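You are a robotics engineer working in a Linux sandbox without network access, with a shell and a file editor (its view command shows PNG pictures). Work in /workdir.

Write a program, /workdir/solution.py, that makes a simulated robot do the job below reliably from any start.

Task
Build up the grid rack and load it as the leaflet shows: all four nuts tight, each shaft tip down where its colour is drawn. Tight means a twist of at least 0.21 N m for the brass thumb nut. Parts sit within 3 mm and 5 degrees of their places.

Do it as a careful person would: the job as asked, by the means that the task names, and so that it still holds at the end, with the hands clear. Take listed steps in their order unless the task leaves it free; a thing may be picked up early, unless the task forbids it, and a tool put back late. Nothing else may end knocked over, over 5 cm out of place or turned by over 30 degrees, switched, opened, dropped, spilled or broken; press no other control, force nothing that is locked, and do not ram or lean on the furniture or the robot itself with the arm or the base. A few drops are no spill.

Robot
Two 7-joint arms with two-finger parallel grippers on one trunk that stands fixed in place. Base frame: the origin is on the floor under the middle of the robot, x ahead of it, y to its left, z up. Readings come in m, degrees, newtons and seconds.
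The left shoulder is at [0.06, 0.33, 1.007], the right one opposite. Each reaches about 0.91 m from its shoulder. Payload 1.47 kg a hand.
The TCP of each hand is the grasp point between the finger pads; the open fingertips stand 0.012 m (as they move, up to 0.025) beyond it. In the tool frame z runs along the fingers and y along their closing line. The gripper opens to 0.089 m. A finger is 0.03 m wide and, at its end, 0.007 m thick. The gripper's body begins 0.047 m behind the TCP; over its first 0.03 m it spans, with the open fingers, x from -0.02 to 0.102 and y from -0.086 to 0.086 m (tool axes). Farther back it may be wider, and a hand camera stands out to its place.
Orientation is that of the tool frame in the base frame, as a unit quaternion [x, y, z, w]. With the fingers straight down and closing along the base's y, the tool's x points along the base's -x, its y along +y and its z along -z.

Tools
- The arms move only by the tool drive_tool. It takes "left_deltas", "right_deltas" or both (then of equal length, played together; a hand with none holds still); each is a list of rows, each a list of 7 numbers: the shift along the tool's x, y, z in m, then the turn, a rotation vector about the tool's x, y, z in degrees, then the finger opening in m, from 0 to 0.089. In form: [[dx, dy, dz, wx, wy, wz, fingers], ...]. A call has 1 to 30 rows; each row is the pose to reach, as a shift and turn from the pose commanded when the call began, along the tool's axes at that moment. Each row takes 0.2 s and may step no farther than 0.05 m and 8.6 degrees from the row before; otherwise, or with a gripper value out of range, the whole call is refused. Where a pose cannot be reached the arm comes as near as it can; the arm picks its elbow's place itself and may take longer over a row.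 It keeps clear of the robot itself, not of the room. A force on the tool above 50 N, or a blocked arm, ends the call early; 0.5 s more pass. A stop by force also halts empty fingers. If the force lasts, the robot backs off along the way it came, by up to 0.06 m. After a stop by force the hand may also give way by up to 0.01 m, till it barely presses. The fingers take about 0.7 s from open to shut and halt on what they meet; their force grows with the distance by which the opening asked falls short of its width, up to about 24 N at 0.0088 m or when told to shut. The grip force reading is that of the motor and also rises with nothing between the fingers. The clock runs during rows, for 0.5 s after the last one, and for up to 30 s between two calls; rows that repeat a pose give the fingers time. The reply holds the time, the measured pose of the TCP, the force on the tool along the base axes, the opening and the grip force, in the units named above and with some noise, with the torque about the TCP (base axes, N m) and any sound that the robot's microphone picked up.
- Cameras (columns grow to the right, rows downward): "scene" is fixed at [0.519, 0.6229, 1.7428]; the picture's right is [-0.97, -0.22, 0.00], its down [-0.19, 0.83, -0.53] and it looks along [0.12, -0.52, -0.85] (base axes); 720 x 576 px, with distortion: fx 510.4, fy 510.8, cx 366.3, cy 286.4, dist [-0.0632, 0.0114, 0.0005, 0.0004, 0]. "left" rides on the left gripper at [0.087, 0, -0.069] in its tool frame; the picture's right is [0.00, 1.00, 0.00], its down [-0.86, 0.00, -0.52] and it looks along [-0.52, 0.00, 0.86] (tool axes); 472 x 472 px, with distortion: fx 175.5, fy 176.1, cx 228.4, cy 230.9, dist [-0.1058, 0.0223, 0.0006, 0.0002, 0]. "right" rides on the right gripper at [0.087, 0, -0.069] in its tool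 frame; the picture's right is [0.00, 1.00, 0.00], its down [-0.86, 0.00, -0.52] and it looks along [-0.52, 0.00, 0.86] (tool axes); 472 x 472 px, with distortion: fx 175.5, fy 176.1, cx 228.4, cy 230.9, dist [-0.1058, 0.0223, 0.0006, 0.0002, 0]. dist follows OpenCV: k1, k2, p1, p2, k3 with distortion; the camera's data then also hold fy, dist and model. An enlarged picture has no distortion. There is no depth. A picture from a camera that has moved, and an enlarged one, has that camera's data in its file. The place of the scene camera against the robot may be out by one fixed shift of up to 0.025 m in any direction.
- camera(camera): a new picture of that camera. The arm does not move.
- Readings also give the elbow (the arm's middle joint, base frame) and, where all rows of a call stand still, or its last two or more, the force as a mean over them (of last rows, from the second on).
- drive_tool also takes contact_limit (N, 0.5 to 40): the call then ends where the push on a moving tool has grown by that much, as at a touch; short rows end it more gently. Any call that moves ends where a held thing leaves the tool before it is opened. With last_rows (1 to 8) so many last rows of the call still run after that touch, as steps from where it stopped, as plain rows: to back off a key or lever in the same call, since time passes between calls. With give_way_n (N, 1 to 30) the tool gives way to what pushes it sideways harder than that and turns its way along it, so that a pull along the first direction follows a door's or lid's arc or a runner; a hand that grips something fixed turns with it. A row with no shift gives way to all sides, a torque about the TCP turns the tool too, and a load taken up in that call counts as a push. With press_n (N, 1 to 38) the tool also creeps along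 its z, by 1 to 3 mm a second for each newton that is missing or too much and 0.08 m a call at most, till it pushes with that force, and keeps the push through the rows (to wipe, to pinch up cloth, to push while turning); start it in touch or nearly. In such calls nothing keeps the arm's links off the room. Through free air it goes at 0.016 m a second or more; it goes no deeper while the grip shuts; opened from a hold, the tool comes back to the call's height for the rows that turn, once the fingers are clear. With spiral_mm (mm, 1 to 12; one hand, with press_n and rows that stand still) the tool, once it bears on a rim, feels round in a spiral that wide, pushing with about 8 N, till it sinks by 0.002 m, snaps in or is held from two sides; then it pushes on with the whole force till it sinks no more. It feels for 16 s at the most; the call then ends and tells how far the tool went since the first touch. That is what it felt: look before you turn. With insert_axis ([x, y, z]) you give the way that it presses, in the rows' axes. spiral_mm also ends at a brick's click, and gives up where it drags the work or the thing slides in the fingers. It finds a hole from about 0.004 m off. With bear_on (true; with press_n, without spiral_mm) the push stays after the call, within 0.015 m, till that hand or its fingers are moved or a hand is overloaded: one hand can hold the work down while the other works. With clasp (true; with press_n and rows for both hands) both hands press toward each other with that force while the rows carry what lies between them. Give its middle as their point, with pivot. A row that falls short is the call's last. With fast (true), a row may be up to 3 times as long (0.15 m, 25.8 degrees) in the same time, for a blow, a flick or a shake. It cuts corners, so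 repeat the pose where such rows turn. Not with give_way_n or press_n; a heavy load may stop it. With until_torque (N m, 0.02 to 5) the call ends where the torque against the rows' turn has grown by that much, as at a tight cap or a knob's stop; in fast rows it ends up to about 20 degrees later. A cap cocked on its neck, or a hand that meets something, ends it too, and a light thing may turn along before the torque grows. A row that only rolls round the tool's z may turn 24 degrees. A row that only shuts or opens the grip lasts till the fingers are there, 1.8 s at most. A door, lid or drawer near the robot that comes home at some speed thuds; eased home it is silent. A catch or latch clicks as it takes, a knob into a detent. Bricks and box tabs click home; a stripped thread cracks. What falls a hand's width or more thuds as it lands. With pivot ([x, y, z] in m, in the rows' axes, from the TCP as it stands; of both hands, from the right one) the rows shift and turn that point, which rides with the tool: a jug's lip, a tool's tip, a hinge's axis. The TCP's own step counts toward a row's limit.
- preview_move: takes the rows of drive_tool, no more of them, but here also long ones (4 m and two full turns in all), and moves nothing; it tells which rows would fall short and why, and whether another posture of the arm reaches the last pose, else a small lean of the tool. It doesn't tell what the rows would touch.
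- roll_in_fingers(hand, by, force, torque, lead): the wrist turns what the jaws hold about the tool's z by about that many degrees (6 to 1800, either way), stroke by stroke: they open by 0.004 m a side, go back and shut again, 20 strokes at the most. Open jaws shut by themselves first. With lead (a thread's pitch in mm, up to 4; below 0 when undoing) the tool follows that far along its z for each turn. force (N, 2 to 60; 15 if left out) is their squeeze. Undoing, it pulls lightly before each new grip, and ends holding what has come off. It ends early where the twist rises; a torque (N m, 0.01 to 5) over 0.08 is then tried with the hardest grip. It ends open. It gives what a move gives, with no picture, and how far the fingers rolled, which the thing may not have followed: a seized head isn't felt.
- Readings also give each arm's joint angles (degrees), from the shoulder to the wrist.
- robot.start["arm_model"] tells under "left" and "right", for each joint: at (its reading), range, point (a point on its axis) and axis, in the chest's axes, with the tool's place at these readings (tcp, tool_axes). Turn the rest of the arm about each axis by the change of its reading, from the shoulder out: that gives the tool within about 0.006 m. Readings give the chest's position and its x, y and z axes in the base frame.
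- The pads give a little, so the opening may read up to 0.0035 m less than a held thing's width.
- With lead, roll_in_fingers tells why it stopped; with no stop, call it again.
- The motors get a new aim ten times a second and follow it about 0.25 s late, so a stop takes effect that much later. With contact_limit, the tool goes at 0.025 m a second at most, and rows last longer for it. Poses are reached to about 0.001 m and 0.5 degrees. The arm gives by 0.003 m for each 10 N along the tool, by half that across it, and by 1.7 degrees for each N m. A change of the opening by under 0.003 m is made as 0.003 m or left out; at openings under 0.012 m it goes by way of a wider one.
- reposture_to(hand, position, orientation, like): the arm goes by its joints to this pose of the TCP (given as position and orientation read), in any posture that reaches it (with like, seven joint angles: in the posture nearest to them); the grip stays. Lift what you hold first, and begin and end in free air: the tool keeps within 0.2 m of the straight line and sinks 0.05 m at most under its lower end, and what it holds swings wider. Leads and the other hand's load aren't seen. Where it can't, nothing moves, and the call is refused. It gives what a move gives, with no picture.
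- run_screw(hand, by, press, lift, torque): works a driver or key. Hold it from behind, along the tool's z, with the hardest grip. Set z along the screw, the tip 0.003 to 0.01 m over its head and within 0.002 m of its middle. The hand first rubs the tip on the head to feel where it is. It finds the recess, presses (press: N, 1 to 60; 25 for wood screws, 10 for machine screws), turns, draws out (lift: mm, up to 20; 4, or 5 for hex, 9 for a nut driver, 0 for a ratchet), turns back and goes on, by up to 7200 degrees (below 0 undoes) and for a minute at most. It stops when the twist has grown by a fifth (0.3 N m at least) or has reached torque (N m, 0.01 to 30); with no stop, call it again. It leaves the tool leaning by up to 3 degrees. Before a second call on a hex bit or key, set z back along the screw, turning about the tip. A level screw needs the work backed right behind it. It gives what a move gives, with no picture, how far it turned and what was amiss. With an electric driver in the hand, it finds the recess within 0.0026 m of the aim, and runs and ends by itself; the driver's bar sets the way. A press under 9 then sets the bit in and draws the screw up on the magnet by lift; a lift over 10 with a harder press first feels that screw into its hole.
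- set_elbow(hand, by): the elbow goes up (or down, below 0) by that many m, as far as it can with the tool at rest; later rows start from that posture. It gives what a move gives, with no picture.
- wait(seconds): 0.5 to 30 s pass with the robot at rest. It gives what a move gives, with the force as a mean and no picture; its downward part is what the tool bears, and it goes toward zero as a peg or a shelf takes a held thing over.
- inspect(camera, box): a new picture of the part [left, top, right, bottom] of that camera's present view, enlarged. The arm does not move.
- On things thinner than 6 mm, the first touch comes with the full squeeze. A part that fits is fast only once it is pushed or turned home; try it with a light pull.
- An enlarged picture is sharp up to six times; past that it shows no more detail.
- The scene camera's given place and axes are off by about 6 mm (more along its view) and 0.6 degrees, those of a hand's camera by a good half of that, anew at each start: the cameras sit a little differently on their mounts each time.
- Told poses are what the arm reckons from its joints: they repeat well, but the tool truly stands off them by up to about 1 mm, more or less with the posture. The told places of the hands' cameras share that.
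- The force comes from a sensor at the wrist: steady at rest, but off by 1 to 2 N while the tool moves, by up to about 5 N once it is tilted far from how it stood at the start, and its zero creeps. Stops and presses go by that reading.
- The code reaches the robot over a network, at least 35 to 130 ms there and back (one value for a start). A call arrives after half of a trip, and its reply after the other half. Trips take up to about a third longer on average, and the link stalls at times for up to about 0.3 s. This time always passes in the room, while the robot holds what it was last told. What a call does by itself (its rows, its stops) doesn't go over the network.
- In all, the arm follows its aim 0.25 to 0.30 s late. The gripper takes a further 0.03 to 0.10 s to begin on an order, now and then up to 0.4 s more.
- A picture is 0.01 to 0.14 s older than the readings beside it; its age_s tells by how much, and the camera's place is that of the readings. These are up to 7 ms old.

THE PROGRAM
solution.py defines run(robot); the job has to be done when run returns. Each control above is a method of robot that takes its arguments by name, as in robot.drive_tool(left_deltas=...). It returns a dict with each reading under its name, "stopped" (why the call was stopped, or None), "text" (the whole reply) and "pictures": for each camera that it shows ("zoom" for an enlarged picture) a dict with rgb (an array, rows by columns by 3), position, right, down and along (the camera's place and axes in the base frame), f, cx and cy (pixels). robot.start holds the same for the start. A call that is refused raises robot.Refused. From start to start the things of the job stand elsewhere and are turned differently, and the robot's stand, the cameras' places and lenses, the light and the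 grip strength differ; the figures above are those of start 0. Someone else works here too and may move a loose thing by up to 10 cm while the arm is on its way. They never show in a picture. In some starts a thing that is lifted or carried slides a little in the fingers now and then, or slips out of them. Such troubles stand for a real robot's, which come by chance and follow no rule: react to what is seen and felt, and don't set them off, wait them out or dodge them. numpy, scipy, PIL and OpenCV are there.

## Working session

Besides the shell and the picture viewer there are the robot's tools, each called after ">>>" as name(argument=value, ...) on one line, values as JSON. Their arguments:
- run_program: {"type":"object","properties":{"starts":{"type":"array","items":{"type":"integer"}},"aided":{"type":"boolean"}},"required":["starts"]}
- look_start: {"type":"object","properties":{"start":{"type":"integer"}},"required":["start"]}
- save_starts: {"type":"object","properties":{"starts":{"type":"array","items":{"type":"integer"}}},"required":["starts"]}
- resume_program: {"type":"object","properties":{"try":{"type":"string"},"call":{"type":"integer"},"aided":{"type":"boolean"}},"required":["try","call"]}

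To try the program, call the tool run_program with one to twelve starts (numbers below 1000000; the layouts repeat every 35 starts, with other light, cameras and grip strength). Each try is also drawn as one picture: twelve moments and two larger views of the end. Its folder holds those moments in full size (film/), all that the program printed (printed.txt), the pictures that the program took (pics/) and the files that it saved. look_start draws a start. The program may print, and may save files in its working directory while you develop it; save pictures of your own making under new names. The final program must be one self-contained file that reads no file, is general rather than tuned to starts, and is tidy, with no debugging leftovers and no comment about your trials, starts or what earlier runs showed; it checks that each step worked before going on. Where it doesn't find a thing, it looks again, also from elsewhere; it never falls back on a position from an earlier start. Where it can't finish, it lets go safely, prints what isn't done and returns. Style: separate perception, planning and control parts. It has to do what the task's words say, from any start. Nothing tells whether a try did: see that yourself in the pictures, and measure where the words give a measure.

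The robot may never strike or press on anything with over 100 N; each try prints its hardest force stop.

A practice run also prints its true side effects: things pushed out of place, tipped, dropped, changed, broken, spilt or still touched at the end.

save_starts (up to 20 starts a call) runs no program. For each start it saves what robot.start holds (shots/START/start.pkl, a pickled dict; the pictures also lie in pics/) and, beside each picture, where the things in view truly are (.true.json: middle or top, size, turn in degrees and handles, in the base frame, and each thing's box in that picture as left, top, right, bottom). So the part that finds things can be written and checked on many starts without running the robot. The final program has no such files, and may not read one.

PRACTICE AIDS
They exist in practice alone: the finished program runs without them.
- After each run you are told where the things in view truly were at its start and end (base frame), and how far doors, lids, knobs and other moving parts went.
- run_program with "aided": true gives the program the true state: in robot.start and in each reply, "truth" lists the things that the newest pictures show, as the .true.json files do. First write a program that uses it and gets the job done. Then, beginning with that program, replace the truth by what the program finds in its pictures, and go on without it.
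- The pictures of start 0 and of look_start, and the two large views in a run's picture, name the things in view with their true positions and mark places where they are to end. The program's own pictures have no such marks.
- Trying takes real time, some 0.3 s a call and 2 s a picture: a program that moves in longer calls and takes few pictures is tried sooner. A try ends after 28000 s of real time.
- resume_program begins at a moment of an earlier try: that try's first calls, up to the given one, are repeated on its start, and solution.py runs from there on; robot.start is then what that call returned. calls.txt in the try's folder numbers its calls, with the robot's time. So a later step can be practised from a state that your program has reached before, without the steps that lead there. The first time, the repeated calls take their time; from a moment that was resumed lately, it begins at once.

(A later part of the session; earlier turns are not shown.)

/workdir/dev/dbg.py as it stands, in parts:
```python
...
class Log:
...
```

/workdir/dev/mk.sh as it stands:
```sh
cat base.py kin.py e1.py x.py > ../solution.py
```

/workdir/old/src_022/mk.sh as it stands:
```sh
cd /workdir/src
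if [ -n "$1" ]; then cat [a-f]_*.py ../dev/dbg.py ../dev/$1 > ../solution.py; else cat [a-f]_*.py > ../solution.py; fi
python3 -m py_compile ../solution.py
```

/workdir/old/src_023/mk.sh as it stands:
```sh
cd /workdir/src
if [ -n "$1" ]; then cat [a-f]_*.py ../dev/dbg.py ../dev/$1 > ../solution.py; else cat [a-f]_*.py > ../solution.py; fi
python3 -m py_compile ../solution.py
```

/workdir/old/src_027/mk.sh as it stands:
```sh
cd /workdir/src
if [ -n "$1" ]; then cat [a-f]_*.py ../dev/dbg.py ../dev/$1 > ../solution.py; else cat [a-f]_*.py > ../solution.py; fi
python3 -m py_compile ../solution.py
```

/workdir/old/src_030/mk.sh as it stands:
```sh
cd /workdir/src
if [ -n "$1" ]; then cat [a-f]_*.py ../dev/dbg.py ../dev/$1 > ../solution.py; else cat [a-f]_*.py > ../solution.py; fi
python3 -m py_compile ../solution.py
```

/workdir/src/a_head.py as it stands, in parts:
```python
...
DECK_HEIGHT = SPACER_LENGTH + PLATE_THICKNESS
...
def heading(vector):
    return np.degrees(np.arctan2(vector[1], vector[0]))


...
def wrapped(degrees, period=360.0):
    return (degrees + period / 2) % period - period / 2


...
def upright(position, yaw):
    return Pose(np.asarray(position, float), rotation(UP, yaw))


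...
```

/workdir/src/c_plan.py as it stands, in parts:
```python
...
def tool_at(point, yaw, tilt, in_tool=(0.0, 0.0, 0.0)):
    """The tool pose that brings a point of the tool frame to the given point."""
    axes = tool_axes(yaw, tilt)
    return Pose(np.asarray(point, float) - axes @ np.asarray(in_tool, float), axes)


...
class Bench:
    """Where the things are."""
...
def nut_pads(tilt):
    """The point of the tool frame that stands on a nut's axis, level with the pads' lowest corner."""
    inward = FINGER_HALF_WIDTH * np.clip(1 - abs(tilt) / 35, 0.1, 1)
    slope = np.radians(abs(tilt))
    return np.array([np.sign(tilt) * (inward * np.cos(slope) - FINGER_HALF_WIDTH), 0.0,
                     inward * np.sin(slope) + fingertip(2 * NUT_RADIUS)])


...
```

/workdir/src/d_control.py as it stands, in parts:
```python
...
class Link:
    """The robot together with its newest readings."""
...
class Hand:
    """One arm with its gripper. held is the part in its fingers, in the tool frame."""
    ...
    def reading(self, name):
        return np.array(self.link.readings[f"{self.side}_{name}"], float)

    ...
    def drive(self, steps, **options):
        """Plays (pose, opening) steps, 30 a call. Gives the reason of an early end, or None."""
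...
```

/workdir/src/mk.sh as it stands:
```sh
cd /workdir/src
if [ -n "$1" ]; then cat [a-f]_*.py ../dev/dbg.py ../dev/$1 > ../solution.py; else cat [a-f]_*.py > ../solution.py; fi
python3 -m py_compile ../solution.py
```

```bash
cd /workdir; grep -n "^== tighten\|^TW\|^!!\|find_top \[nut" runs/036_start20/log.txt | cut -c1-110 | uniq -f1 | head -20; python - <<'EOF'
import re
L=open('runs/036_start20/log.txt').read().split('\n')
i=[k for k,l in enumerate(L) if l.startswith('== tighten')][0]
j=[k for k,l in enumerate(L) if l.startswith('TW')][0]
for l in L[i:i+14]+L[j-84:j:2]+L[j:j+9]:
    l=re.sub(r"drive_tool \{'right_deltas': |q\[.*?\] |t\d+ ",'',l); print(l[:150].replace(', ',','))
EOF
```

```text
306:>> find_top [nut [793.3, -138.7, 909.6]] -> [794.0,-138.1,912.8] 0.0s
308:== tighten [[0.074 -0.119 0.124]]
486:TW 79 [1, 0, 0, 1, 3, 1, 3, 1, 2, 4, 3, 5, 7, 9, 7, 9, 8, 7, 13, 10, 8, 12, -1, 0, 0, -1, 1, 2, 1, 2, 4, 6
491:>> find_top [nut [793.3, -138.7, 903.6]] -> [793.6,-138.5,903.4] 0.1s
492:TW 79 [1, 0, 0, 1, 3, 1, 3, 1, 2, 4, 3, 5, 7, 9, 7, 9, 8, 7, 13, 10, 8, 12, -1, 0, 0, -1, 1, 2, 1, 2, 4, 6
529:>> find_top [nut [794.5, 99.6, 908.4]] -> [794.7,101.0,911.4] 0.1s
531:== tighten [[0.074 0.119 0.124]]
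640:TW 45 [14, 16, 16, 23, 32, 27, 21, 21, 18, 15, 19, 21, 28, 24, 17, 21, 34, 31, 21, 17, 20, 11, 25, 24, 24,
645:>> find_top [nut [794.5, 99.6, 902.4]] -> [799.9,100.2,919.1] 0.1s
646:TW 45 [14, 16, 16, 23, 32, 27, 21, 21, 18, 15, 19, 21, 28, 24, 17, 21, 34, 31, 21, 17, 20, 11, 25, 24, 24,
647:!! tighten the nut is not tight on the grid plate
649:== tighten [[0.074 0.119 0.124]]
670:TW 7 [39, 29, 14, 15, 2, 27, 35]
675:>> find_top [nut [794.5, 99.6, 902.4]] -> [794.5,100.6,904.0] 0.1s
676:TW 7 [39, 29, 14, 15, 2, 27, 35]
686:!! pick the nut was not where it had been
742:>> find_top [nut [645.3, -138.5, 909.6]] -> [646.3,-139.0,915.7] 0.1s
744:== tighten [[-0.074 -0.119 0.124]]
839:TW 45 [20, 25, 29, 25, 22, 16, 15, 22, 28, 22, 18, 15, 12, 13, 23, 26, 21, 7, 16, 25, 31, 18, 20, 15, 13, 
844:>> find_top [nut [645.3, -138.5, 903.6]] -> [644.1,-138.8,902.5] 0.0s
== tighten [[0.074 -0.119 0.124]]
>> turning_axes  -> [14.62 30 45] 0.1s
#218 6} p[0.7913,-0.1383,0.9554] F[-0.8,0.0,-1.0] T[0.04,-0.2,-0.02] w0.0364 g0.0 
#219 inspect {'camera': 'right','box': [197,244,256,303]}
>> locate [[793.3,-138.7,905.6]] -> [793.0,-138.4,905.6] 0.0s
#220 4} p[0.7923,-0.1391,0.955] F[-1.0,0.1,-1.1] T[0.02,-0.23,-0.03] w0.0364 g0.1 
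#221 wait {'seconds': 0.5} p[0.7923,-0.1392,0.955] F[-1.1,0.1,-1.2] T[0.02,-0.24,-0.03] w0.0364 g0.0 
#222 wait {'seconds': 0.5} p[0.7923,-0.1392,0.955] F[-0.9,0.1,-1.2] T[0.03,-0.23,-0.03] w0.0364 g0.0 
#223 wait {'seconds': 0.5} p[0.7923,-0.1391,0.955] F[-1.0,0.0,-1.1] T[0.03,-0.23,-0.03] w0.0364 g0.1 
#224 wait {'seconds': 0.5} p[0.7923,-0.1391,0.955] F[-0.9,0.1,-1.1] T[0.02,-0.23,-0.03] w0.0364 g0.0 
#225 9,'contact_limit': 4.0} p[0.7912,-0.1387,0.9206] F[-1.1,0.0,-1.2] T[0.04,-0.25,-0.02] w0.0364 g0.1 
#226 8} p[0.7933,-0.1409,0.9213] F[2.1,-0.4,-1.0] T[0.05,-0.22,-0.06] w0.0277 g27.9 
#227 12,'until_torque': 0.21} p[0.7925,-0.1378,0.9208] F[2.3,-0.2,-0.8] T[-0.01,-0.2,0.04] w0.0277 g28.1 
#228 14} p[0.793,-0.1407,0.9216] F[2.1,-0.9,-0.9] T[0.08,-0.15,-0.05] w0.0277 g27.9 
#309 12,'until_torque': 0.21} p[0.7924,-0.138,0.9197] F[2.2,-0.5,-1.1] T[-0.02,-0.22,0.1] w0.0277 g28.7 
#311 1} p[0.7933,-0.14,0.9198] F[4.4,-0.7,-0.4] T[0.19,-0.14,-0.03] w0.0277 g27.7 
#313 1} p[0.7931,-0.14,0.9198] F[4.0,-0.2,-0.6] T[0.1,-0.21,-0.04] w0.0277 g28.1 
#315 1} p[0.793,-0.1398,0.9198] F[3.6,0.1,-1.1] T[0.1,-0.23,-0.01] w0.0277 g28.1 
#317 1} p[0.7929,-0.1397,0.9198] F[3.1,-0.2,-1.4] T[0.11,-0.33,0.0] w0.0277 g27.8 
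#319 1} p[0.7929,-0.1396,0.92] F[3.3,-0.5,-0.5] T[0.09,-0.26,-0.01] w0.0277 g27.8 
#321 1} p[0.7928,-0.1394,0.9199] F[3.3,-0.3,-1.3] T[0.07,-0.31,0.0] w0.0277 g28.0 
#323 1} p[0.7928,-0.1392,0.9199] F[3.3,0.0,-1.5] T[0.08,-0.45,0.04] w0.0277 g27.8 
#325 1} p[0.7927,-0.1389,0.9197] F[2.7,-0.2,-1.5] T[0.03,-0.31,0.04] w0.0277 g27.6 
#327 1} p[0.7927,-0.1387,0.9197] F[3.8,-0.1,-1.3] T[-0.06,-0.23,0.05] w0.0277 g28.6 
#329 1} p[0.7927,-0.1385,0.9197] F[2.9,-0.1,-1.1] T[0.04,-0.27,0.1] w0.0277 g28.0 
#331 1} p[0.7928,-0.1382,0.9197] F[3.1,0.2,-1.4] T[0.01,-0.38,0.05] w0.0277 g27.8 
#333 14} p[0.793,-0.1406,0.9196] F[0.5,-1.0,-0.6] T[0.15,-0.2,-0.06] w0.0277 g27.4 
#335 1} p[0.7928,-0.1404,0.9196] F[3.3,0.1,-1.2] T[0.14,-0.21,-0.04] w0.0277 g27.4 
#337 1} p[0.7926,-0.1402,0.9196] F[0.0,-0.8,-1.3] T[0.09,-0.26,-0.04] w0.0277 g27.3 
#339 1} p[0.7926,-0.1398,0.9198] F[3.0,0.0,-1.4] T[0.19,-0.27,-0.01] w0.0277 g27.4 
#341 1} p[0.7926,-0.1396,0.9198] F[3.1,0.0,-1.5] T[0.06,-0.27,-0.01] w0.0277 g28.0 
#343 1} p[0.7925,-0.1394,0.9198] F[-0.1,-0.9,-1.1] T[0.15,-0.26,0.03] w0.0277 g28.1 
#345 1} p[0.7926,-0.1394,0.9196] F[1.9,0.2,-1.2] T[0.01,-0.29,0.01] w0.0277 g27.9 
#347 1} p[0.7925,-0.1391,0.9196] F[1.8,0.1,-1.3] T[0.0,-0.23,0.02] w0.0277 g28.1 
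#349 1} p[0.7925,-0.1389,0.9196] F[1.7,-0.4,-1.3] T[0.08,-0.22,0.05] w0.0277 g28.1 
#351 1} p[0.7925,-0.1385,0.9198] F[1.8,-0.1,-1.6] T[0.21,-0.28,0.07] w0.0277 g27.5 
#353 1} p[0.7926,-0.1382,0.9198] F[2.7,0.0,-1.4] T[-0.03,-0.23,0.1] w0.0277 g27.8 
#355 1} p[0.7927,-0.138,0.9196] F[2.3,-0.3,-1.4] T[0.03,-0.22,0.08] w0.0277 g27.9 
#357 1} p[0.7934,-0.1401,0.9199] F[3.6,0.1,-1.5] T[0.14,-0.22,-0.05] w0.0277 g28.4 
#359 1} p[0.7932,-0.1401,0.9199] F[4.0,0.3,-1.3] T[0.16,-0.21,-0.01] w0.0277 g27.7 
#361 1} p[0.7931,-0.1399,0.9199] F[2.3,0.5,-1.2] T[0.08,-0.22,-0.01] w0.0277 g27.8 
#363 1} p[0.793,-0.1398,0.9199] F[3.0,0.0,-1.3] T[0.14,-0.24,-0.03] w0.0277 g28.6 
#365 1} p[0.7928,-0.1395,0.9197] F[2.9,-0.4,-1.6] T[0.09,-0.25,0.01] w0.0277 g27.7 
#367 1} p[0.7927,-0.1393,0.9197] F[2.0,-0.2,-1.5] T[0.09,-0.35,0.0] w0.0277 g28.4 
#369 1} p[0.7926,-0.1391,0.9196] F[3.2,0.4,-1.3] T[0.04,-0.27,0.03] w0.0277 g28.2 
#371 1} p[0.7926,-0.139,0.9195] F[2.7,0.0,-1.4] T[0.05,-0.3,0.05] w0.0277 g27.9 
#373 1} p[0.7927,-0.1387,0.9195] F[2.4,0.4,-1.6] T[0.01,-0.45,0.03] w0.0277 g28.2 
#375 1} p[0.7926,-0.1385,0.9195] F[2.8,0.0,-1.5] T[0.0,-0.26,0.07] w0.0277 g28.0 
#377 1} p[0.7927,-0.1381,0.9196] F[2.4,0.1,-0.9] T[-0.06,-0.22,0.11] w0.0277 g28.2 
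#379 14} p[0.7929,-0.1405,0.9197] F[1.2,-1.0,-0.8] T[0.13,-0.25,-0.03] w0.028 g27.8 
#381 1} p[0.7927,-0.1403,0.9196] F[0.7,-0.8,-1.5] T[0.12,-0.24,0.08] w0.028 g28.3 
#383 1} p[0.7927,-0.14,0.9195] F[2.7,0.3,-1.5] T[0.07,-0.26,0.08] w0.028 g28.2 
#385 1} p[0.7928,-0.1397,0.9197] F[0.3,-0.1,-1.1] T[0.04,-0.25,0.13] w0.028 g28.1 
#387 1} p[0.7928,-0.1395,0.9197] F[2.6,0.2,-1.6] T[0.1,-0.27,0.15] w0.028 g28.6 
#389 1} p[0.7917,-0.1397,0.9196] F[-1.4,-1.1,-1.4] T[0.04,-0.29,0.14] w0.0277 g27.6 
#391 1} p[0.7915,-0.1393,0.9196] F[-0.7,-0.7,-1.3] T[0.06,-0.21,0.17] w0.0277 g27.8 
TW 79 [1,0,0,1,3,1,3,1,2,4,3,5,7,9,7,9,8,7,13,10,8,12,-1,0,0,-1,1,2,1,2,4,6,4,4,3,5,9,8,10,10,11,13,9,11,-
TW 79 [1,0,0,1,3,1,3,1,2,4,3,5,7,9,7,9,8,7,13,10,8,12,-1,0,0,-1,1,2,1,2,4,6,4,4,3,5,9,8,10,10,11,13,9,11,-
#393 2} p[0.7917,-0.1375,0.9201] F[-1.2,0.1,-1.3] T[0.06,-0.27,0.0] w0.0364 g0.1 
#394 5} p[0.7919,-0.1389,0.9547] F[-1.2,0.2,-1.4] T[0.03,-0.28,-0.04] w0.0364 g0.1 
#395 inspect {'camera': 'right','box': [196,244,255,303]}
>> find_top [nut [793.3,-138.7,903.6]] -> [793.6,-138.5,903.4] 0.1s
TW 79 [1,0,0,1,3,1,3,1,2,4,3,5,7,9,7,9,8,7,13,10,8,12,-1,0,0,-1,1,2,1,2,4,6,4,4,3,5,9,8,10,10,11,13,9,11,-
== install [nut [0.074 0.119 0.124] method]
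>> arrived  -> False 0.0s
```

```bash
cd /workdir; python - <<'EOF'
import re,glob,numpy as np
from scipy.spatial.transform import Rotation
for s in (20,21,22):
  L=open(f'runs/036_start{s}/log.txt').read().split('\n')
  for i in [k for k,l in enumerate(L) if l.startswith('== tighten')]:
    j=[k for k,l in enumerate(L) if l.startswith('TW') and k>i][0]; B=L[i:j]
    w=[l for l in B if ' wait ' in l]; F=np.mean([eval(re.search(r'F(\[.*?\])',l)[1]) for l in w],0); T=np.mean([eval(re.search(r'T(\[.*?\])',l)[1]) for l in w],0)
    yaw,tilt,half=map(float,re.search(r'\[(.*?)\]',[l for l in B if 'turning_axes' in l][0])[1].split())
    z=np.array([np.sin(np.radians(tilt))*np.cos(np.radians(yaw)),np.sin(np.radians(tilt))*np.sin(np.radians(yaw)),-np.cos(np.radians(tilt))]); c=np.cross(-z,F)
    u=[l for l in B if 'until_torque' in l]
    print(s,L[i][12:26],yaw,tilt,half,'F',F.round(2),'T',T.round(3),'-zxF',c.round(2),'res',(T-.17*c).round(3),'last fast',u[-1].split()[0:2],'stop' if 'stopped' in u[-1] else '',[l for l in B if 'locate' in l][0][-28:])
EOF
```

```text
20 [0.074 -0.119  14.62 30.0 45.0 F [-0.98  0.08 -1.15] T [ 0.025 -0.232 -0.03 ] -zxF [ 0.08 -1.4  -0.16] res [ 0.011  0.006 -0.003] last fast ['#309', 't598']  -> [793.0,-138.4,905.6] 0.0s
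20 [0.074 0.119 0 -17.41 30.0 45.0 F [-0.2  -0.7  -0.65] T [ 0.09  -0.098  0.06 ] -zxF [ 0.51 -0.48  0.36] res [ 0.003 -0.015 -0.002] last fast ['#480', 't931'] stop  -> [793.8,101.3,904.4] 0.0s
20 [0.074 0.119 0 -17.41 30.0 45.0 F [-0.05 -0.73 -0.6 ] T [ 0.085 -0.052  0.045] -zxF [ 0.54 -0.33  0.35] res [-0.006  0.004 -0.015] last fast ['#542', 't1000'] stop  -> [793.3,101.4,904.4] 0.0s
20 [-0.074 -0.119 18.12 0.0 65.0 F [-0.77  0.4  -1.38] T [-0.05  -0.125 -0.002] -zxF [-0.4  -0.77 -0.  ] res [ 0.018  0.007 -0.002] last fast ['#642', 't1286'] stop -> [643.7,-139.0,905.6] 0.0s
20 [-0.074 0.119  -21.35 0.0 65.0 F [-0.9  -0.25 -0.68] T [ 0.032 -0.115 -0.01 ] -zxF [ 0.25 -0.9   0.  ] res [-0.01   0.038 -0.01 ] last fast ['#795', 't1628'] stop  -> [643.7,101.4,904.4] 0.0s
21 [0.074 -0.119  24.97 40.0 35.0 F [-0.05 -0.88  0.18] T [0.11  0.048 0.082] -zxF [0.62 0.06 0.5 ] res [ 0.004  0.037 -0.002] last fast ['#276', 't586'] stop ] -> [794.6,12.5,905.6] 0.1s
21 [0.074 0.119 0 -6.367 20.0 50.0 F [ 0.15  0.52 -0.28] T [-0.068 -0.038 -0.03 ] -zxF [-0.5   0.05 -0.18] res [ 0.018 -0.046  0.001] last fast ['#439', 't938']   -> [794.1,245.3,906.1] 0.0s
21 [-0.074 -0.119 30.24 0.0 65.0 F [-0.98  0.18  0.38] T [-0.042 -0.138  0.042] -zxF [-0.18 -0.98 -0.  ] res [-0.013  0.028  0.042] last fast ['#584', 't1236'] stop ] -> [645.2,11.1,905.6] 0.0s
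21 [-0.074 0.119  -8.14 0.0 65.0 F [-0.02  0.18 -0.25] T [-0.01  -0.012 -0.01 ] -zxF [-0.18 -0.02  0.  ] res [ 0.02  -0.008 -0.01 ] last fast ['#699', 't1507'] stop  -> [644.8,245.5,906.1] 0.0s
22 [0.074 -0.119  18.13 30.0 45.0 F [ 0.48 -1.5   0.43] T [0.2   0.098 0.108] -zxF [1.23 0.61 0.79] res [-0.01  -0.007 -0.026] last fast ['#328', 't733'] stop  -> [794.5,-91.0,906.1] 0.0s
22 [0.074 0.119 0 -13.8 30.0 45.0 F [0.08 0.45 1.52] T [-0.042  0.152 -0.03 ] -zxF [-0.21  0.81 -0.23] res [-0.007  0.016  0.009] last fast ['#459', 't1026'] stop  -> [792.6,148.3,905.8] 0.0s
22 [-0.074 -0.119 22.21 0.0 65.0 F [ 0.08 -0.15  0.2 ] T [ 0.028  0.022 -0.01 ] -zxF [0.15 0.08 0.  ] res [ 0.002  0.01  -0.01 ] last fast ['#576', 't1298'] stop  -> [645.2,-91.1,906.1] 0.0s
22 [-0.074 0.119  -17.24 0.0 65.0 F [-0.57  0.28  1.27] T [-0.053 -0.073  0.   ] -zxF [-0.28 -0.57  0.  ] res [-0.006  0.025  0.   ] last fast ['#711', 't1586'] stop  -> [642.8,149.2,905.8] 0.0s
```

```bash
cd /workdir; sed -n '/^#271 /,/^#279 /p' runs/036_start21/log.txt | cut -c1-200; cat > dev/x10.py <<'EOF'
def run(robot):
    R=Log(robot); R.sd='right'; link=Link(R); h=Hand(link,'right',Bench(upright([.72,.13,.78],0)))
    foot=np.array([.7946,.0125,.7796+DECK_HEIGHT+.003]); yaw,tilt,half=24.97,40,35; F0=np.array([-0.05,-0.88,0.18])
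    pose=lambda s: tool_at(foot,yaw+s,tilt,nut_pads(tilt))
    now=lambda: wrapped(heading(h.aim.R[:,0])-yaw)
    def sweep(e,w,per=8): s=now(); return [(pose(x),w) for x in np.linspace(s,e,int(abs(e-s)/per)+2)[1:]]
    def tw(): return (h.reading('ft_torque')+np.cross(h.pose.p-foot,h.reading('ft_force')-F0)+.17*np.cross(h.pose.R[:,2],F0))[2]
    def Y():
        r=R.camera(camera='right'); return int(min([t for t in r['truth'] if 'nut' in t['name']],key=lambda t:np.linalg.norm(np.array(t['centre'])-foot))['yaw'])
    def regrip(e=half): h.drive([(h.aim,.037),*sweep(e,.037),(pose(e),0.0)])
    def steps(tag,d,pic):
        regrip(); o=[]
        for k,s in enumerate(np.arange(half-d,-half,-d)):
            h.drive([(pose(s),0.0)]); o.append('%d'%round(tw()*100)+(':%d'%Y() if k%pic==pic-1 else ''))
        print(tag,' '.join(o),'Y',Y())
    def strokes(tag,n,per,**k):
        o=[]
        for _ in range(n): regrip(); h.drive(sweep(-half,0.0,per),**k); o.append('%d:%d'%(round(tw()*100),Y()))
        print(tag,' '.join(o))
    def loosen(d):
        regrip(-half); h.drive(sweep(-half+d,0.0)); print('loose',Y())
    h.grip=0.0; print('Y',Y())
    steps('a',3,2); steps('b',3,2); steps('c',4,99)
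    strokes('norm',5,8); strokes('fast',5,24,fast=True)
    loosen(60); strokes('fast',5,24,fast=True)
    loosen(60); strokes('norm',5,8)
    loosen(60); steps('g',2,2)
EOF
sh src/mk.sh x10.py
```

```text
#271 t573 drive_tool {'right_deltas': 11} p[0.7902, 0.0064, 0.9212] q[19, 54, 2, 57, 36, 43, -62] F[-3.3, -0.6, 0.9] T[0.01, -0.08, -0.04] w0.0281 g21.0 
#272 t575 drive_tool {'right_deltas': 9, 'until_torque': 0.21} p[0.7871, 0.0139, 0.9206] q[55, 64, -50, 58, 22, 40, 36] F[-2.3, 0.5, 0.1] T[0.25, 0.13, 0.13] w0.0281 g21.0 
#273 t579 drive_tool {'right_deltas': 11} p[0.7904, 0.0067, 0.9204] q[19, 54, 2, 57, 35, 42, -62] F[-2.8, -0.6, 0.2] T[0.06, -0.06, -0.01] w0.0281 g20.9 
#274 t581 drive_tool {'right_deltas': 9, 'until_torque': 0.21} p[0.788, 0.0136, 0.9198] q[55, 64, -49, 58, 22, 39, 36] F[0.1, 2.1, 0.3] T[0.11, 0.09, 0.22] w0.0274 g20.5 
#275 t585 drive_tool {'right_deltas': 11} p[0.7903, 0.0067, 0.9204] q[18, 54, 3, 57, 34, 42, -61] F[-1.9, -1.2, -0.2] T[0.06, 0.0, -0.03] w0.0278 g20.9 
#276 t586 drive_tool {'right_deltas': 9, 'until_torque': 0.21} p[0.7896, 0.009, 0.9203] q[27, 49, -6, 68, 33, 28, -41] F[-1.4, -0.1, 0.0] T[0.06, -0.05, -0.08] w0.0278 g21.3 stopped in row 3 (right ha
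#277 t589 drive_tool {'right_deltas': 5} p[0.791, 0.0079, 0.9205] q[18, 54, 4, 56, 33, 42, -60] F[-0.2, -0.2, 0.2] T[0.05, 0.02, 0.02] w0.0281 g20.8 
#278 t590 drive_tool {'right_deltas': 1} p[0.791, 0.0084, 0.9204] q[19, 53, 3, 60, 33, 39, -57] F[0.9, 0.2, -0.3] T[0.07, -0.16, 0.09] w0.0281 g20.9 
#279 t591 drive_tool {'right_deltas': 1} p[0.7908, 0.0088, 0.9203] q[21, 51, 1, 63, 33, 34, -53] F[2.4, 1.2, 0.3] T[0.03, -0.1, 0.02] w0.0278 g21.3 
```

>>> resume_program(try="036_start21", call=271, aided=true)

```text
start 21: the program ran to its end; ended at 786 s after 214 calls; force stops 0; side effects: grid nut is still touched; picture: runs/037_start21/film.png
truly, at the start (base frame, m): grid plate middle [0.73, 0.46, 0.763], turned -90.0 degrees; tall spacer middle [0.582, 0.537, 0.799], turned -90.0 degrees; tall spacer middle [0.582, 0.472, 0.799], turned -90.0 degrees; tall spacer middle [0.582, 0.407, 0.799], turned -90.0 degrees; tall spacer middle [0.582, 0.342, 0.799], turned -90.0 degrees; red banded shaft middle [0.66, -0.09, 0.78], turned 0.0 degrees; blue banded shaft middle [0.66, -0.148, 0.78], turned 0.0 degrees; blue banded shaft middle [0.66, -0.206, 0.78], turned 0.0 degrees; red banded shaft middle [0.66, -0.264, 0.78], turned 0.0 degrees; blue banded shaft middle [0.66, -0.322, 0.78], turned 0.0 degrees; red banded shaft middle [0.66, -0.38, 0.78], turned 0.0 degrees; brass thumb nut middle [0.566, 0.22, 0.747], turned 102.0 degrees; brass thumb nut middle [0.58, 0.044, 0.747], turned 124.0 degrees; brass thumb nut middle [0.566, -0.01, 0.747], turned 19.0 degrees; brass thumb nut middle [0.885, -0.087, 0.747], turned -111.0 degrees
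truly, at the end (base frame, m): grid plate middle [0.721, 0.129, 0.888], turned -90.0 degrees; tall spacer middle [0.647, 0.249, 0.834], turned -84.0 degrees; tall spacer middle [0.646, 0.01, 0.834], turned -94.0 degrees; tall spacer middle [0.795, 0.249, 0.834], turned -107.0 degrees; tall spacer middle [0.794, 0.01, 0.834], turned -113.0 degrees; red banded shaft middle [0.66, -0.09, 0.78], turned 0.0 degrees; blue banded shaft middle [0.66, -0.148, 0.78], turned 0.0 degrees; blue banded shaft middle [0.66, -0.206, 0.78], turned 0.0 degrees; red banded shaft middle [0.66, -0.264, 0.78], turned 0.0 degrees; blue banded shaft middle [0.66, -0.322, 0.78], turned 0.0 degrees; red banded shaft middle [0.66, -0.38, 0.78], turned 0.0 degrees; brass thumb nut middle [0.566, 0.22, 0.747], turned 102.0 degrees; brass thumb nut middle [0.58, 0.044, 0.747], turned 124.0 degrees; brass thumb nut middle [0.566, -0.01, 0.747], turned 19.0 degrees; brass thumb nut middle [0.794, 0.011, 0.897], turned -160.0 degrees; leaflet middle [0.989, 0.225, 0.873], turned -85.0 degrees
Y -5
a -6 -8:-12 -5 2:-18 -3 -6:-24 -1 -3:-30 -2 3:-36 -1 3:-42 1 -2:-48 2 1:-54 4 2:-59 1 3:-65 4 0:-71 2 Y -75
b -6 -6:-82 -6 -5:-88 -1 -4:-94 -1 1:-100 -1 -1:-106 0 3:-113 3 4:-119 2 5:-124 9 7:-130 12 15:-134 17 11:-137 11 Y -137
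c 6 12 17 27 21 17 13 5 11 19 19 17 18 12 27 28 21 Y -148
norm 19:-148 16:-149 17:-149 13:-149 11:-150
fast 19:-152 13:-154 17:-155 17:-156 10:-157
loose -156
fast 9:-157 14:-158 17:-158 22:-159 15:-159
loose -159
norm 19:-159 21:-159 22:-159 14:-159 12:-159
loose -159
g 4 7:-159 19 24:-159 15 19:-159 12 10:-159 13 11:-159 6 7:-159 21 29:-159 17 19:-159 24 16:-159 17 10:-159 5 9:-159 10 12:-159 16 17:-159 18 22:-160 18 13:-160 14 12:-160 12 2:-160 Y -160
```

```bash
cd /workdir; wc -l src/*; cat src/mk.sh; cat dev/ed.py; sed -n 1,140p src/e_job.py
```

```text
      0 src/__pycache__
    215 src/a_head.py
    658 src/b_see.py
    919 src/c_plan.py
    267 src/d_control.py
    759 src/e_job.py
      3 src/mk.sh
   2821 total
cd /workdir/src
if [ -n "$1" ]; then cat [a-f]_*.py ../dev/dbg.py ../dev/$1 > ../solution.py; else cat [a-f]_*.py > ../solution.py; fi
python3 -m py_compile ../solution.py
def sub(f,a,b,n=1):
    s=open(f).read(); assert s.count(a)>=1,(f,a); assert n!=1 or s.count(a)==1,(f,a,s.count(a)); open(f,'w').write(s.replace(a,b))
def cut(f,a,b,new):
    s=open(f).read(); assert s.count(a)==1,(f,a,s.count(a)); i=s.index(a); j=s.index(b,i) if b else len(s); open(f,'w').write(s[:i]+new+s[j:])
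H,B,C,D,J=['/workdir/src/%s.py'%x for x in('a_head','b_see','c_plan','d_control','e_job')]
# ---------------------------------------------------------------------------
# The job
# ---------------------------------------------------------------------------
WORK_AREA = np.array([0.72, 0.0, 0.78])
# Views are given by the swing round the target and the slant from straight down.
CALIBRATION_VIEWS = [(0, 10), (45, 25), (60, 15), (0, 3), (-60, 15), (-45, 25)]
LOOKOUTS = [(0.0, 0.0, DECK_HEIGHT), *itertools.product((-0.1, 0.12), (-0.52, -0.26, 0.0, 0.26, 0.52), [0.0])]
PLATE_SLOPES = [(x, y) for y in (0, 14, -14, 28, -28) for x in (0, -13, -26, -39, -52, 13, 26, 39)]
TRIES = 10
NUMERICAL_ERRORS = (ValueError, IndexError, np.linalg.LinAlgError, cv2.error)
# Twists in N m: a nut that has met the plate, what the leaflet asks for, and that with a good margin.
SEATED, TIGHT, FIRM = 0.13, 0.21, 0.34


def pulled_up(twists):
    """Whether two readings show a nut firm, or tight once the pads have had a long way to slip on it."""
    return sum(twist > (FIRM if len(twists) < 45 else TIGHT + 0.02) for twist in twists) >= 2


class Cell:
    """The robot at its bench: looking round, and keeping track of the things."""

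    def __init__(self, robot):
        self.link = Link(robot)
        self.bench = Bench(upright(WORK_AREA, 0.0))
        self.bench.fixtures["unseen"] = [slab(self.bench.rack, (0.3, 0.7), -TABLE_DEPTH, 0.17)]
        self.hands = {side: Hand(self.link, side, self.bench) for side in SIDES}
        self.models = [hand.model for hand in self.hands.values()]
        self.eyes = {name: Eye(self.link, name, self.hands) for name in (*SIDES, "scene")}
        self.racks = {}
        self.colours = None
        self.finds, self.blind_spots, self.balked = [], [], []
        self.drags_left = 30
        self.seats = None

    def park(self, side):
        hand, aside = self.hands[side], 1 if side == "left" else -1
        rest = tool_at(hand.model.shoulder + [0.32, aside * 0.14, 0.11], aside * 20, 15)
        if np.linalg.norm(hand.pose.p - rest.p) > 0.02:
            hand.travel([rest])

    def use(self, side):
        """The hand of one side, with the other out of its way and the rack as this arm measures it."""
        self.park(opposite(side))
        self.bench.rack = self.racks.get(side, self.bench.rack)
        return self.hands[side]

    def side_of(self, point):
        return "left" if point[1] > 0 else "right"

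    def look(self, side, target, radius, swing=0.0, slant=5.0, distance=0.35):
        hand = self.use(side)
        hand.travel([viewpoint(hand.model, target, swing, slant, distance, self.bench)], FULL_OPENING)
        return self.eyes[side].zoom(target, radius)

    def survey(self):
        self.bench.loose = []
        self.spot_rack()
        for side in reversed(SIDES):
            self.calibrate(side)
            self.scan(side)
            if self.colours is None:
                self.read_leaflet(side)
        if self.colours is None:
            raise Failure("the leaflet could not be read")
        self.bench.enter_holders()
        del self.bench.fixtures["unseen"]

    def spot_rack(self):
        """Finds the rack roughly: with the scene camera, past the parked arms, then with the hands' cameras."""
        def views():
            yield self.eyes["scene"].view()
            for side in SIDES:
                self.park(side)
            yield self.eyes["scene"].view()
            for side in SIDES:
                yield self.look(side, WORK_AREA, 0.4, distance=0.45)

        for view in views():
            rack = find_rack(view, WORK_AREA, (0.25, 0.45), 0.12, np.arange(-44, 45, 4))
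            if rack is not None:
                self.bench.rack = rack
                self.bench.fixtures["unseen"] = [slab(rack, (0.25, 0.55), -TABLE_DEPTH, 0.13)]
                return
        raise Failure("the rack was not found")

    def calibrate(self, side):
        """Measures the rack, and how the hand's camera sits, from all round."""
        rack, views = None, []
        for swing, slant in CALIBRATION_VIEWS:
            views.append(self.look(side, self.bench.rack.p, 0.17, swing, slant))
            rack = rack or find_rack(views[-1], self.bench.rack.p, (0.05, 0.05), 0.04,
                                     heading(self.bench.rack.R[:, 0]) + np.arange(-8, 9, 4))
            self.bench.rack = rack or self.bench.rack
        mount, rack, quality = calibrate(views, self.bench.rack)
        if quality < 0.4:
            raise Failure(f"the {side} camera did not make out the rack")
        eye = self.eyes[side]
        eye.mount, eye.cast = mount, eye.cast * colour_cast(views, rack)
        self.racks[side] = self.bench.rack = rack

    def read_leaflet(self, side):
        """Reads the colours from the leaflet's view from above, and notes where its board stands."""
        eye = self.eyes[side]
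        self.look(side, self.bench.at(0.25, -0.1, 0), 0.2, slant=40, distance=0.45)
        for y, x in itertools.product((-0.15, -0.35, 0.05, 0.25, 0.45), (0.25, 0.12)):
            view = eye.zoom(self.bench.at(x, y, 0.02), 0.17)
            found = find_map(view)
            if found:
                view = eye.zoom(view.at_height(found[1], self.bench.table + MAP_HEIGHT).mean(0), 0.07)
                again = find_map(view)
                if again and again[0] == found[0]:
                    self.colours = again[0]
                    board = leaflet_frame(view, again[1], self.bench.table)
                    self.bench.fixtures["leaflet"] = [slab(board, LEAFLET_HALF, -0.01, 0.004)]
                    return

    def scan(self, side):
        """Looks over the rack and over one side of it for the parts as they are laid out."""
        bench = self.bench
        for y in (0.0, 0.32 if side == "left" else -0.32):
            middle = bench.at(-0.02, y, -0.03)
            view = self.look(side, middle, 0.27, slant=10, distance=0.4)
            bench.enter(find_nuts(view, bench.table))
            if y < 0:
                bench.enter(find_shafts(view, bench.rack.p[2]))
            if y > 0:
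                tops = np.append(middle[:2], bench.table + SPACER_STAND_HEIGHT + SPACER_LENGTH)
                bench.enter(find_spacers(view, tops, (0.27, 0.27)))
                plate = find_plate(view, bench.rack, np.append(middle[:2], bench.table), (0.15, 0.15), [PLATE_STAND_HEIGHT + PLATE_THICKNESS])
                bench.loose += [] if plate is None else [Part(PLATE, plate)]

    def triangulate(self, kind, centre, radius, slant):
        """The likeliest unknown round part of a kind that views from three sides show near centre, after its quality."""
        bench, side = self.bench, self.side_of(centre)

        def unexplained(view):
            return [seen for seen in sightings(view, kind, centre, radius, bench.table) if not bench.explains(seen, kind)][:6]

        views, candidates = [self.look(side, centre, radius)], []wc: src/__pycache__: Is a directory
```

```bash
cd /workdir; cat src/d_control.py
```

```text
# ---------------------------------------------------------------------------
# Control
# ---------------------------------------------------------------------------
class Link:
    """The robot together with its newest readings."""

    def __init__(self, robot):
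        self.robot = robot
        self.readings = dict(robot.start)

    def call(self, control, **arguments):
        try:
            reply = getattr(self.robot, control)(**arguments)
        except self.robot.Refused as refusal:
            raise Failure(f"{control} was refused: {refusal}") from refusal
        self.readings.update(reply)
        return reply


class Hand:
    """One arm with its gripper. held is the part in its fingers, in the tool frame."""

    def __init__(self, link, side, bench):
        self.link, self.side, self.bench = link, side, bench
        self.model = ArmModel(link.robot.start, side)
        self.aim, self.grip = self.pose, FULL_OPENING
        self.held = None

    def reading(self, name):
        return np.array(self.link.readings[f"{self.side}_{name}"], float)

    @property
    def pose(self):
        return Pose(self.reading("position"), Rotation.from_quat(self.reading("orientation")).as_matrix())

    @property
    def joints(self):
        return self.reading("joint angles")

    @property
    def opening(self):
        return float(self.reading("opening"))

    @property
    def load(self):
        """The held part in the base frame."""
        return Part(self.held.kind, compose(self.pose, self.held.pose))

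    def twist(self, point):
        """The torque on the tool about the upright line through a point."""
        return (self.reading("ft_torque") + np.cross(self.pose.p - point, self.reading("ft_force")))[2]

    def idle_twist(self, point):
        """What the twist reads while the tool touches nothing."""
        readings = []
        for _ in range(4):
            self.link.call("wait", seconds=0.5)
            readings.append(self.twist(point))
        return np.mean(readings)

    def spheres(self):
        spheres = [finger_spheres(self.opening), hand_spheres(self.opening)]
        return np.vstack(spheres + [part_spheres(self.held)] if self.held else spheres)

    def hold(self, kind, pose):
        """Notes where the part in the fingers is now."""
        self.held = Part(kind, compose(inverse(self.pose), pose))

    def part_from_load(self):
        """From now on the load has to be seen again before it counts as anywhere."""
        self.bench.lost.append(self.load)
        self.held = None

    def drive(self, steps, **options):
        """Plays (pose, opening) steps, 30 a call. Gives the reason of an early end, or None."""
        for first in range(0, len(steps), 30):
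            poses, openings = zip(*steps[first:first + 30])
            rows = []
            for pose, opening in zip(poses, openings):
                local = compose(inverse(self.aim), pose)
                rows.append([*local.p.tolist(), *Rotation.from_matrix(local.R).as_rotvec(degrees=True).tolist(), opening])
            stopped = self.link.call("drive_tool", **{f"{self.side}_deltas": rows}, **options)["stopped"]
            self.grip = openings[-1]
            self.aim = nearest_on([self.aim, *poses], self.pose) if stopped else poses[-1]
            if self.held and (self.opening < 0.006 or "left the tool" in (stopped or "")):
                self.aim = self.pose
                self.part_from_load()
                raise Failure(f"the {self.bench.lost[-1].kind.name} slipped out of the fingers")
            if stopped:
                return stopped
        return None

    def move(self, *poses, step=0.035, angle=7.0, rest=0, **options):
        """Goes through the poses in straight lines, and stays at the last for some rows."""
        way = along([self.aim, *poses], step, angle) + [poses[-1]] * rest
        return self.drive([(pose, self.grip) for pose in way], **options)

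    def float_to(self, *poses, **options):
        """A move that ends at rest in free air, where the measured pose is the one to count on from."""
        stopped = self.move(*poses, rest=3, **options)
        self.aim = self.pose
        return stopped

    def glide(self, *poses, **options):
        """A move through free air, which has to arrive."""
        stopped = self.float_to(*poses, **options)
        for _ in range(2):
            if not stopped and np.linalg.norm(self.pose.p - poses[-1].p) > 0.003:
                stopped = self.float_to(poses[-1], step=0.012)
        if stopped or np.linalg.norm(self.pose.p - poses[-1].p) > 0.006:
            raise Failure(f"the {self.side} hand did not get where it was sent ({stopped or 'out of reach'})")

    def settle(self, pose, within=0.0006):
        """Goes to a pose nearby and takes out what is left of the miss."""
        for _ in range(3):
            if np.linalg.norm(self.pose.p - pose.p) < within and angle_between(self.pose.R, pose.R) < 0.4:
                break
            self.float_to(pose, step=0.012)

    def fingers(self, opening):
        self.drive([(self.aim, opening)])

    def feel_to(self, goal, limit=5.0, step=0.004):
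        """Goes toward a pose till something bears against it, not just jolts it; gives the distance that was left."""
        free = self.reading("ft_force")
        for _ in range(3):
            if not self.move(goal, step=step, contact_limit=limit) or np.linalg.norm(self.reading("ft_force") - free) > 0.35 * limit:
                break
        return np.linalg.norm(self.pose.p - goal.p)

    def feel_in(self, above, shifts, depth, slack, limit):
        """Lowers the load from a pose, with one shift after another, till it goes in; gives that pose."""
        free = self.reading("ft_force")
        for shift in shifts:
            start = shifted(above, shift)
            self.settle(start)
            if np.linalg.norm(self.reading("ft_force") - free) > 7.0:
                break
            if self.feel_to(shifted(start, -UP * depth), limit, 0.002) < slack:
                return start
            self.float_to(start, step=0.005)
        raise Failure(f"the {self.held.kind.name} did not go in")

    def wipe(self, shift, force):
        """Goes along a level shift while it presses down."""
        down = (-UP @ self.aim.R).tolist()
        self.drive([(self.aim, self.grip)] * 4 + [(pose, self.grip) for pose in between(self.aim, shifted(self.aim, shift), 0.0025, 5.0)],
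                   press_n=force, insert_axis=down, contact_limit=2 * force)
        self.aim = self.pose

    def shut_on(self, width):
        """Shuts the fingers; whether they met a part of this width."""
        self.fingers(0.0)
        return width - 0.006 < self.opening < width + 0.003

    def let_go(self, opening, clear):
        """Opens the fingers and moves them away by the shift clear."""
        self.part_from_load()
        self.fingers(opening)
        self.float_to(within_reach(self.model, shifted(self.pose, clear)), step=0.015)

    def pace(self, way, **usual):
        """How to go along a way: the empty hand feels its way where it passes close by anything."""
        if not self.held and gaps(stacked([way[0], *along(way, 0.01, 3.0)]), self.spheres(), self.bench.solids()).min() < 0.006:
            return {"step": 0.008, "contact_limit": 12.0}
        return usual

    def rise_to(self, height, **options):
        way = rising(self.model, self.pose, height, escape(self.model, self.pose, self.spheres(), self.bench))
        return self.float_to(*way, **self.pace(way, **options))

    def set_opening(self, opening):
        """Brings the empty fingers to an opening, once they have risen so far that they meet nothing."""
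        swept = np.vstack([spheres(width) for width in np.linspace(opening, self.opening, 6) for spheres in (finger_spheres, hand_spheres)])
        way = rising(self.model, self.pose, self.bench.table + 0.3, escape(self.model, self.pose, self.spheres(), self.bench))
        free = (gaps(stacked(way), swept, self.bench.solids()) > 0.008).argmax()
        if free and self.float_to(*way[1:free + 1], **self.pace(way[:free + 1], step=0.012)):
            raise Failure(f"the {self.side} hand is held back")
        self.fingers(opening)

    def reposture(self, pose, joints):
        """Swings the arm by its joints into a posture; False if that way is not free."""
        swing = np.linspace(self.joints, joints, 20)
        if clearance(*self.model.all_spheres(swing, self.spheres()), self.bench.solids()).min() < 0.02:
            return False
        try:
            self.link.call("reposture_to", hand=self.side, position=pose.p.tolist(),
                           orientation=Rotation.from_matrix(pose.R).as_quat().tolist(), like=joints.tolist())
        except Failure:
            return False
        self.aim = self.pose
        return True

    def travel(self, way, opening=None):
        """Goes round all obstacles to the first pose of a way, in a posture that suits the whole way."""
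        if opening is not None and abs(opening - self.grip) > 0.001:
            self.set_opening(opening)
        model, bench, spheres = self.model, self.bench, self.spheres()
        pace = {"step": 0.02, "angle": 5.0} if self.held else {}
        route = clear_route(model, self.joints, self.pose, way[0], spheres, bench)
        strain = model.strain(self.joints[None], route + way[1:], bench.solids())[0]
        if strain > (80 if self.held else 5):
            gate = rising(model, way[0], bench.table + 0.34, escape(model, way[0], spheres, bench))[-1]
            joints, eased = model.best_posture([gate, *way], bench.solids(), self.joints)
            if eased < strain - 2:
                self.rise_to(gate.p[2], **pace)
                if not self.reposture(gate, joints):
                    self.float_to(*clear_route(model, self.joints, self.pose, gate, spheres, bench), **pace)
                    self.reposture(gate, joints)
                route = clear_route(model, self.joints, self.pose, way[0], spheres, bench)
        self.glide(*route[1:], **self.pace(route, **pace))

    def carry(self, *way):
        """Brings the load to the first pose of a way, low over the table where it stays upright and the arm allows that."""
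        load = self.held.pose.R[:, 2]
        if self.held.kind != PLATE and (self.pose.R @ load) @ (way[0].R @ load) > 0.9:
            route, solids = low_route(self.model, self.pose, way[0], self.held.kind, self.spheres(), self.bench), self.bench.solids()
            if (squeeze(route, self.spheres(), solids) < 0.003
                    and self.model.strain(self.joints[None], [*route, *way[1:]], solids)[0] < 80):
                return self.glide(*route[1:], step=0.016, angle=5.0)
        return self.travel(list(way))


class Eye:
    """A camera, on a hand or fixed in the room."""

    def __init__(self, link, name, hands):
        self.link, self.name, self.hands = link, name, hands
        self.mount, self.cast = np.zeros(6), 1.0
        self.first = link.robot.start["pictures"][name]
        self.place = compose(inverse(self.carrier()), View(self.first).told)

    def carrier(self):
        return self.hands[self.name].pose if self.name in self.hands else upright([0, 0, 0], 0)

    def blockers(self):
        """Spheres of both arms, but for those of this camera's own housing."""
        parts = [hand.model.link_spheres(hand.joints[None]) for hand in self.hands.values()]
        spheres = [np.column_stack([centres[0], radii]) for centres, radii in parts]
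        for hand in self.hands.values():
            own = np.vstack([finger_spheres(hand.opening), hand_spheres(hand.opening)])
            spheres.append(np.column_stack([placed(hand.pose, own), own[:, 3]]))
        spheres = np.vstack(spheres)
        lens = compose(self.carrier(), self.place).p
        return spheres[np.linalg.norm(spheres[:, :3] - lens, axis=1) > spheres[:, 3] + 0.005]

    def developed(self, picture):
        """The view in a new picture, which also tells where the hand has got to since its last reading."""
        if self.name in self.hands:
            self.link.readings[f"{self.name}_position"] = np.array(picture["position"]) - self.carrier().R @ self.place.p
        return View(picture, self.mount, self.cast, self.blockers())

    def view(self):
        return self.developed(self.link.call("camera", camera=self.name)["pictures"][self.name])

    def zoom(self, centre, radius):
        """An enlarged picture of a ball of this radius."""
        whole = View(self.first)
        whole.pose = nudged(compose(self.carrier(), self.place), self.mount)
        outline = ring(radius, count=12)[:, :3] @ whole.pose.R.T + centre
        pixels = np.clip(whole.project(outline), 0, whole.size)
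        side = np.clip(np.ptp(pixels, axis=0).max(), whole.size.min() / 8, whole.size.min())
        corner = np.clip((pixels.min(0) + pixels.max(0) - side) / 2, 0, whole.size - side)
        box = [int(value) for value in (*corner, *(corner + side))]
        return self.developed(self.link.call("inspect", camera=self.name, box=box)["pictures"]["zoom"])
```

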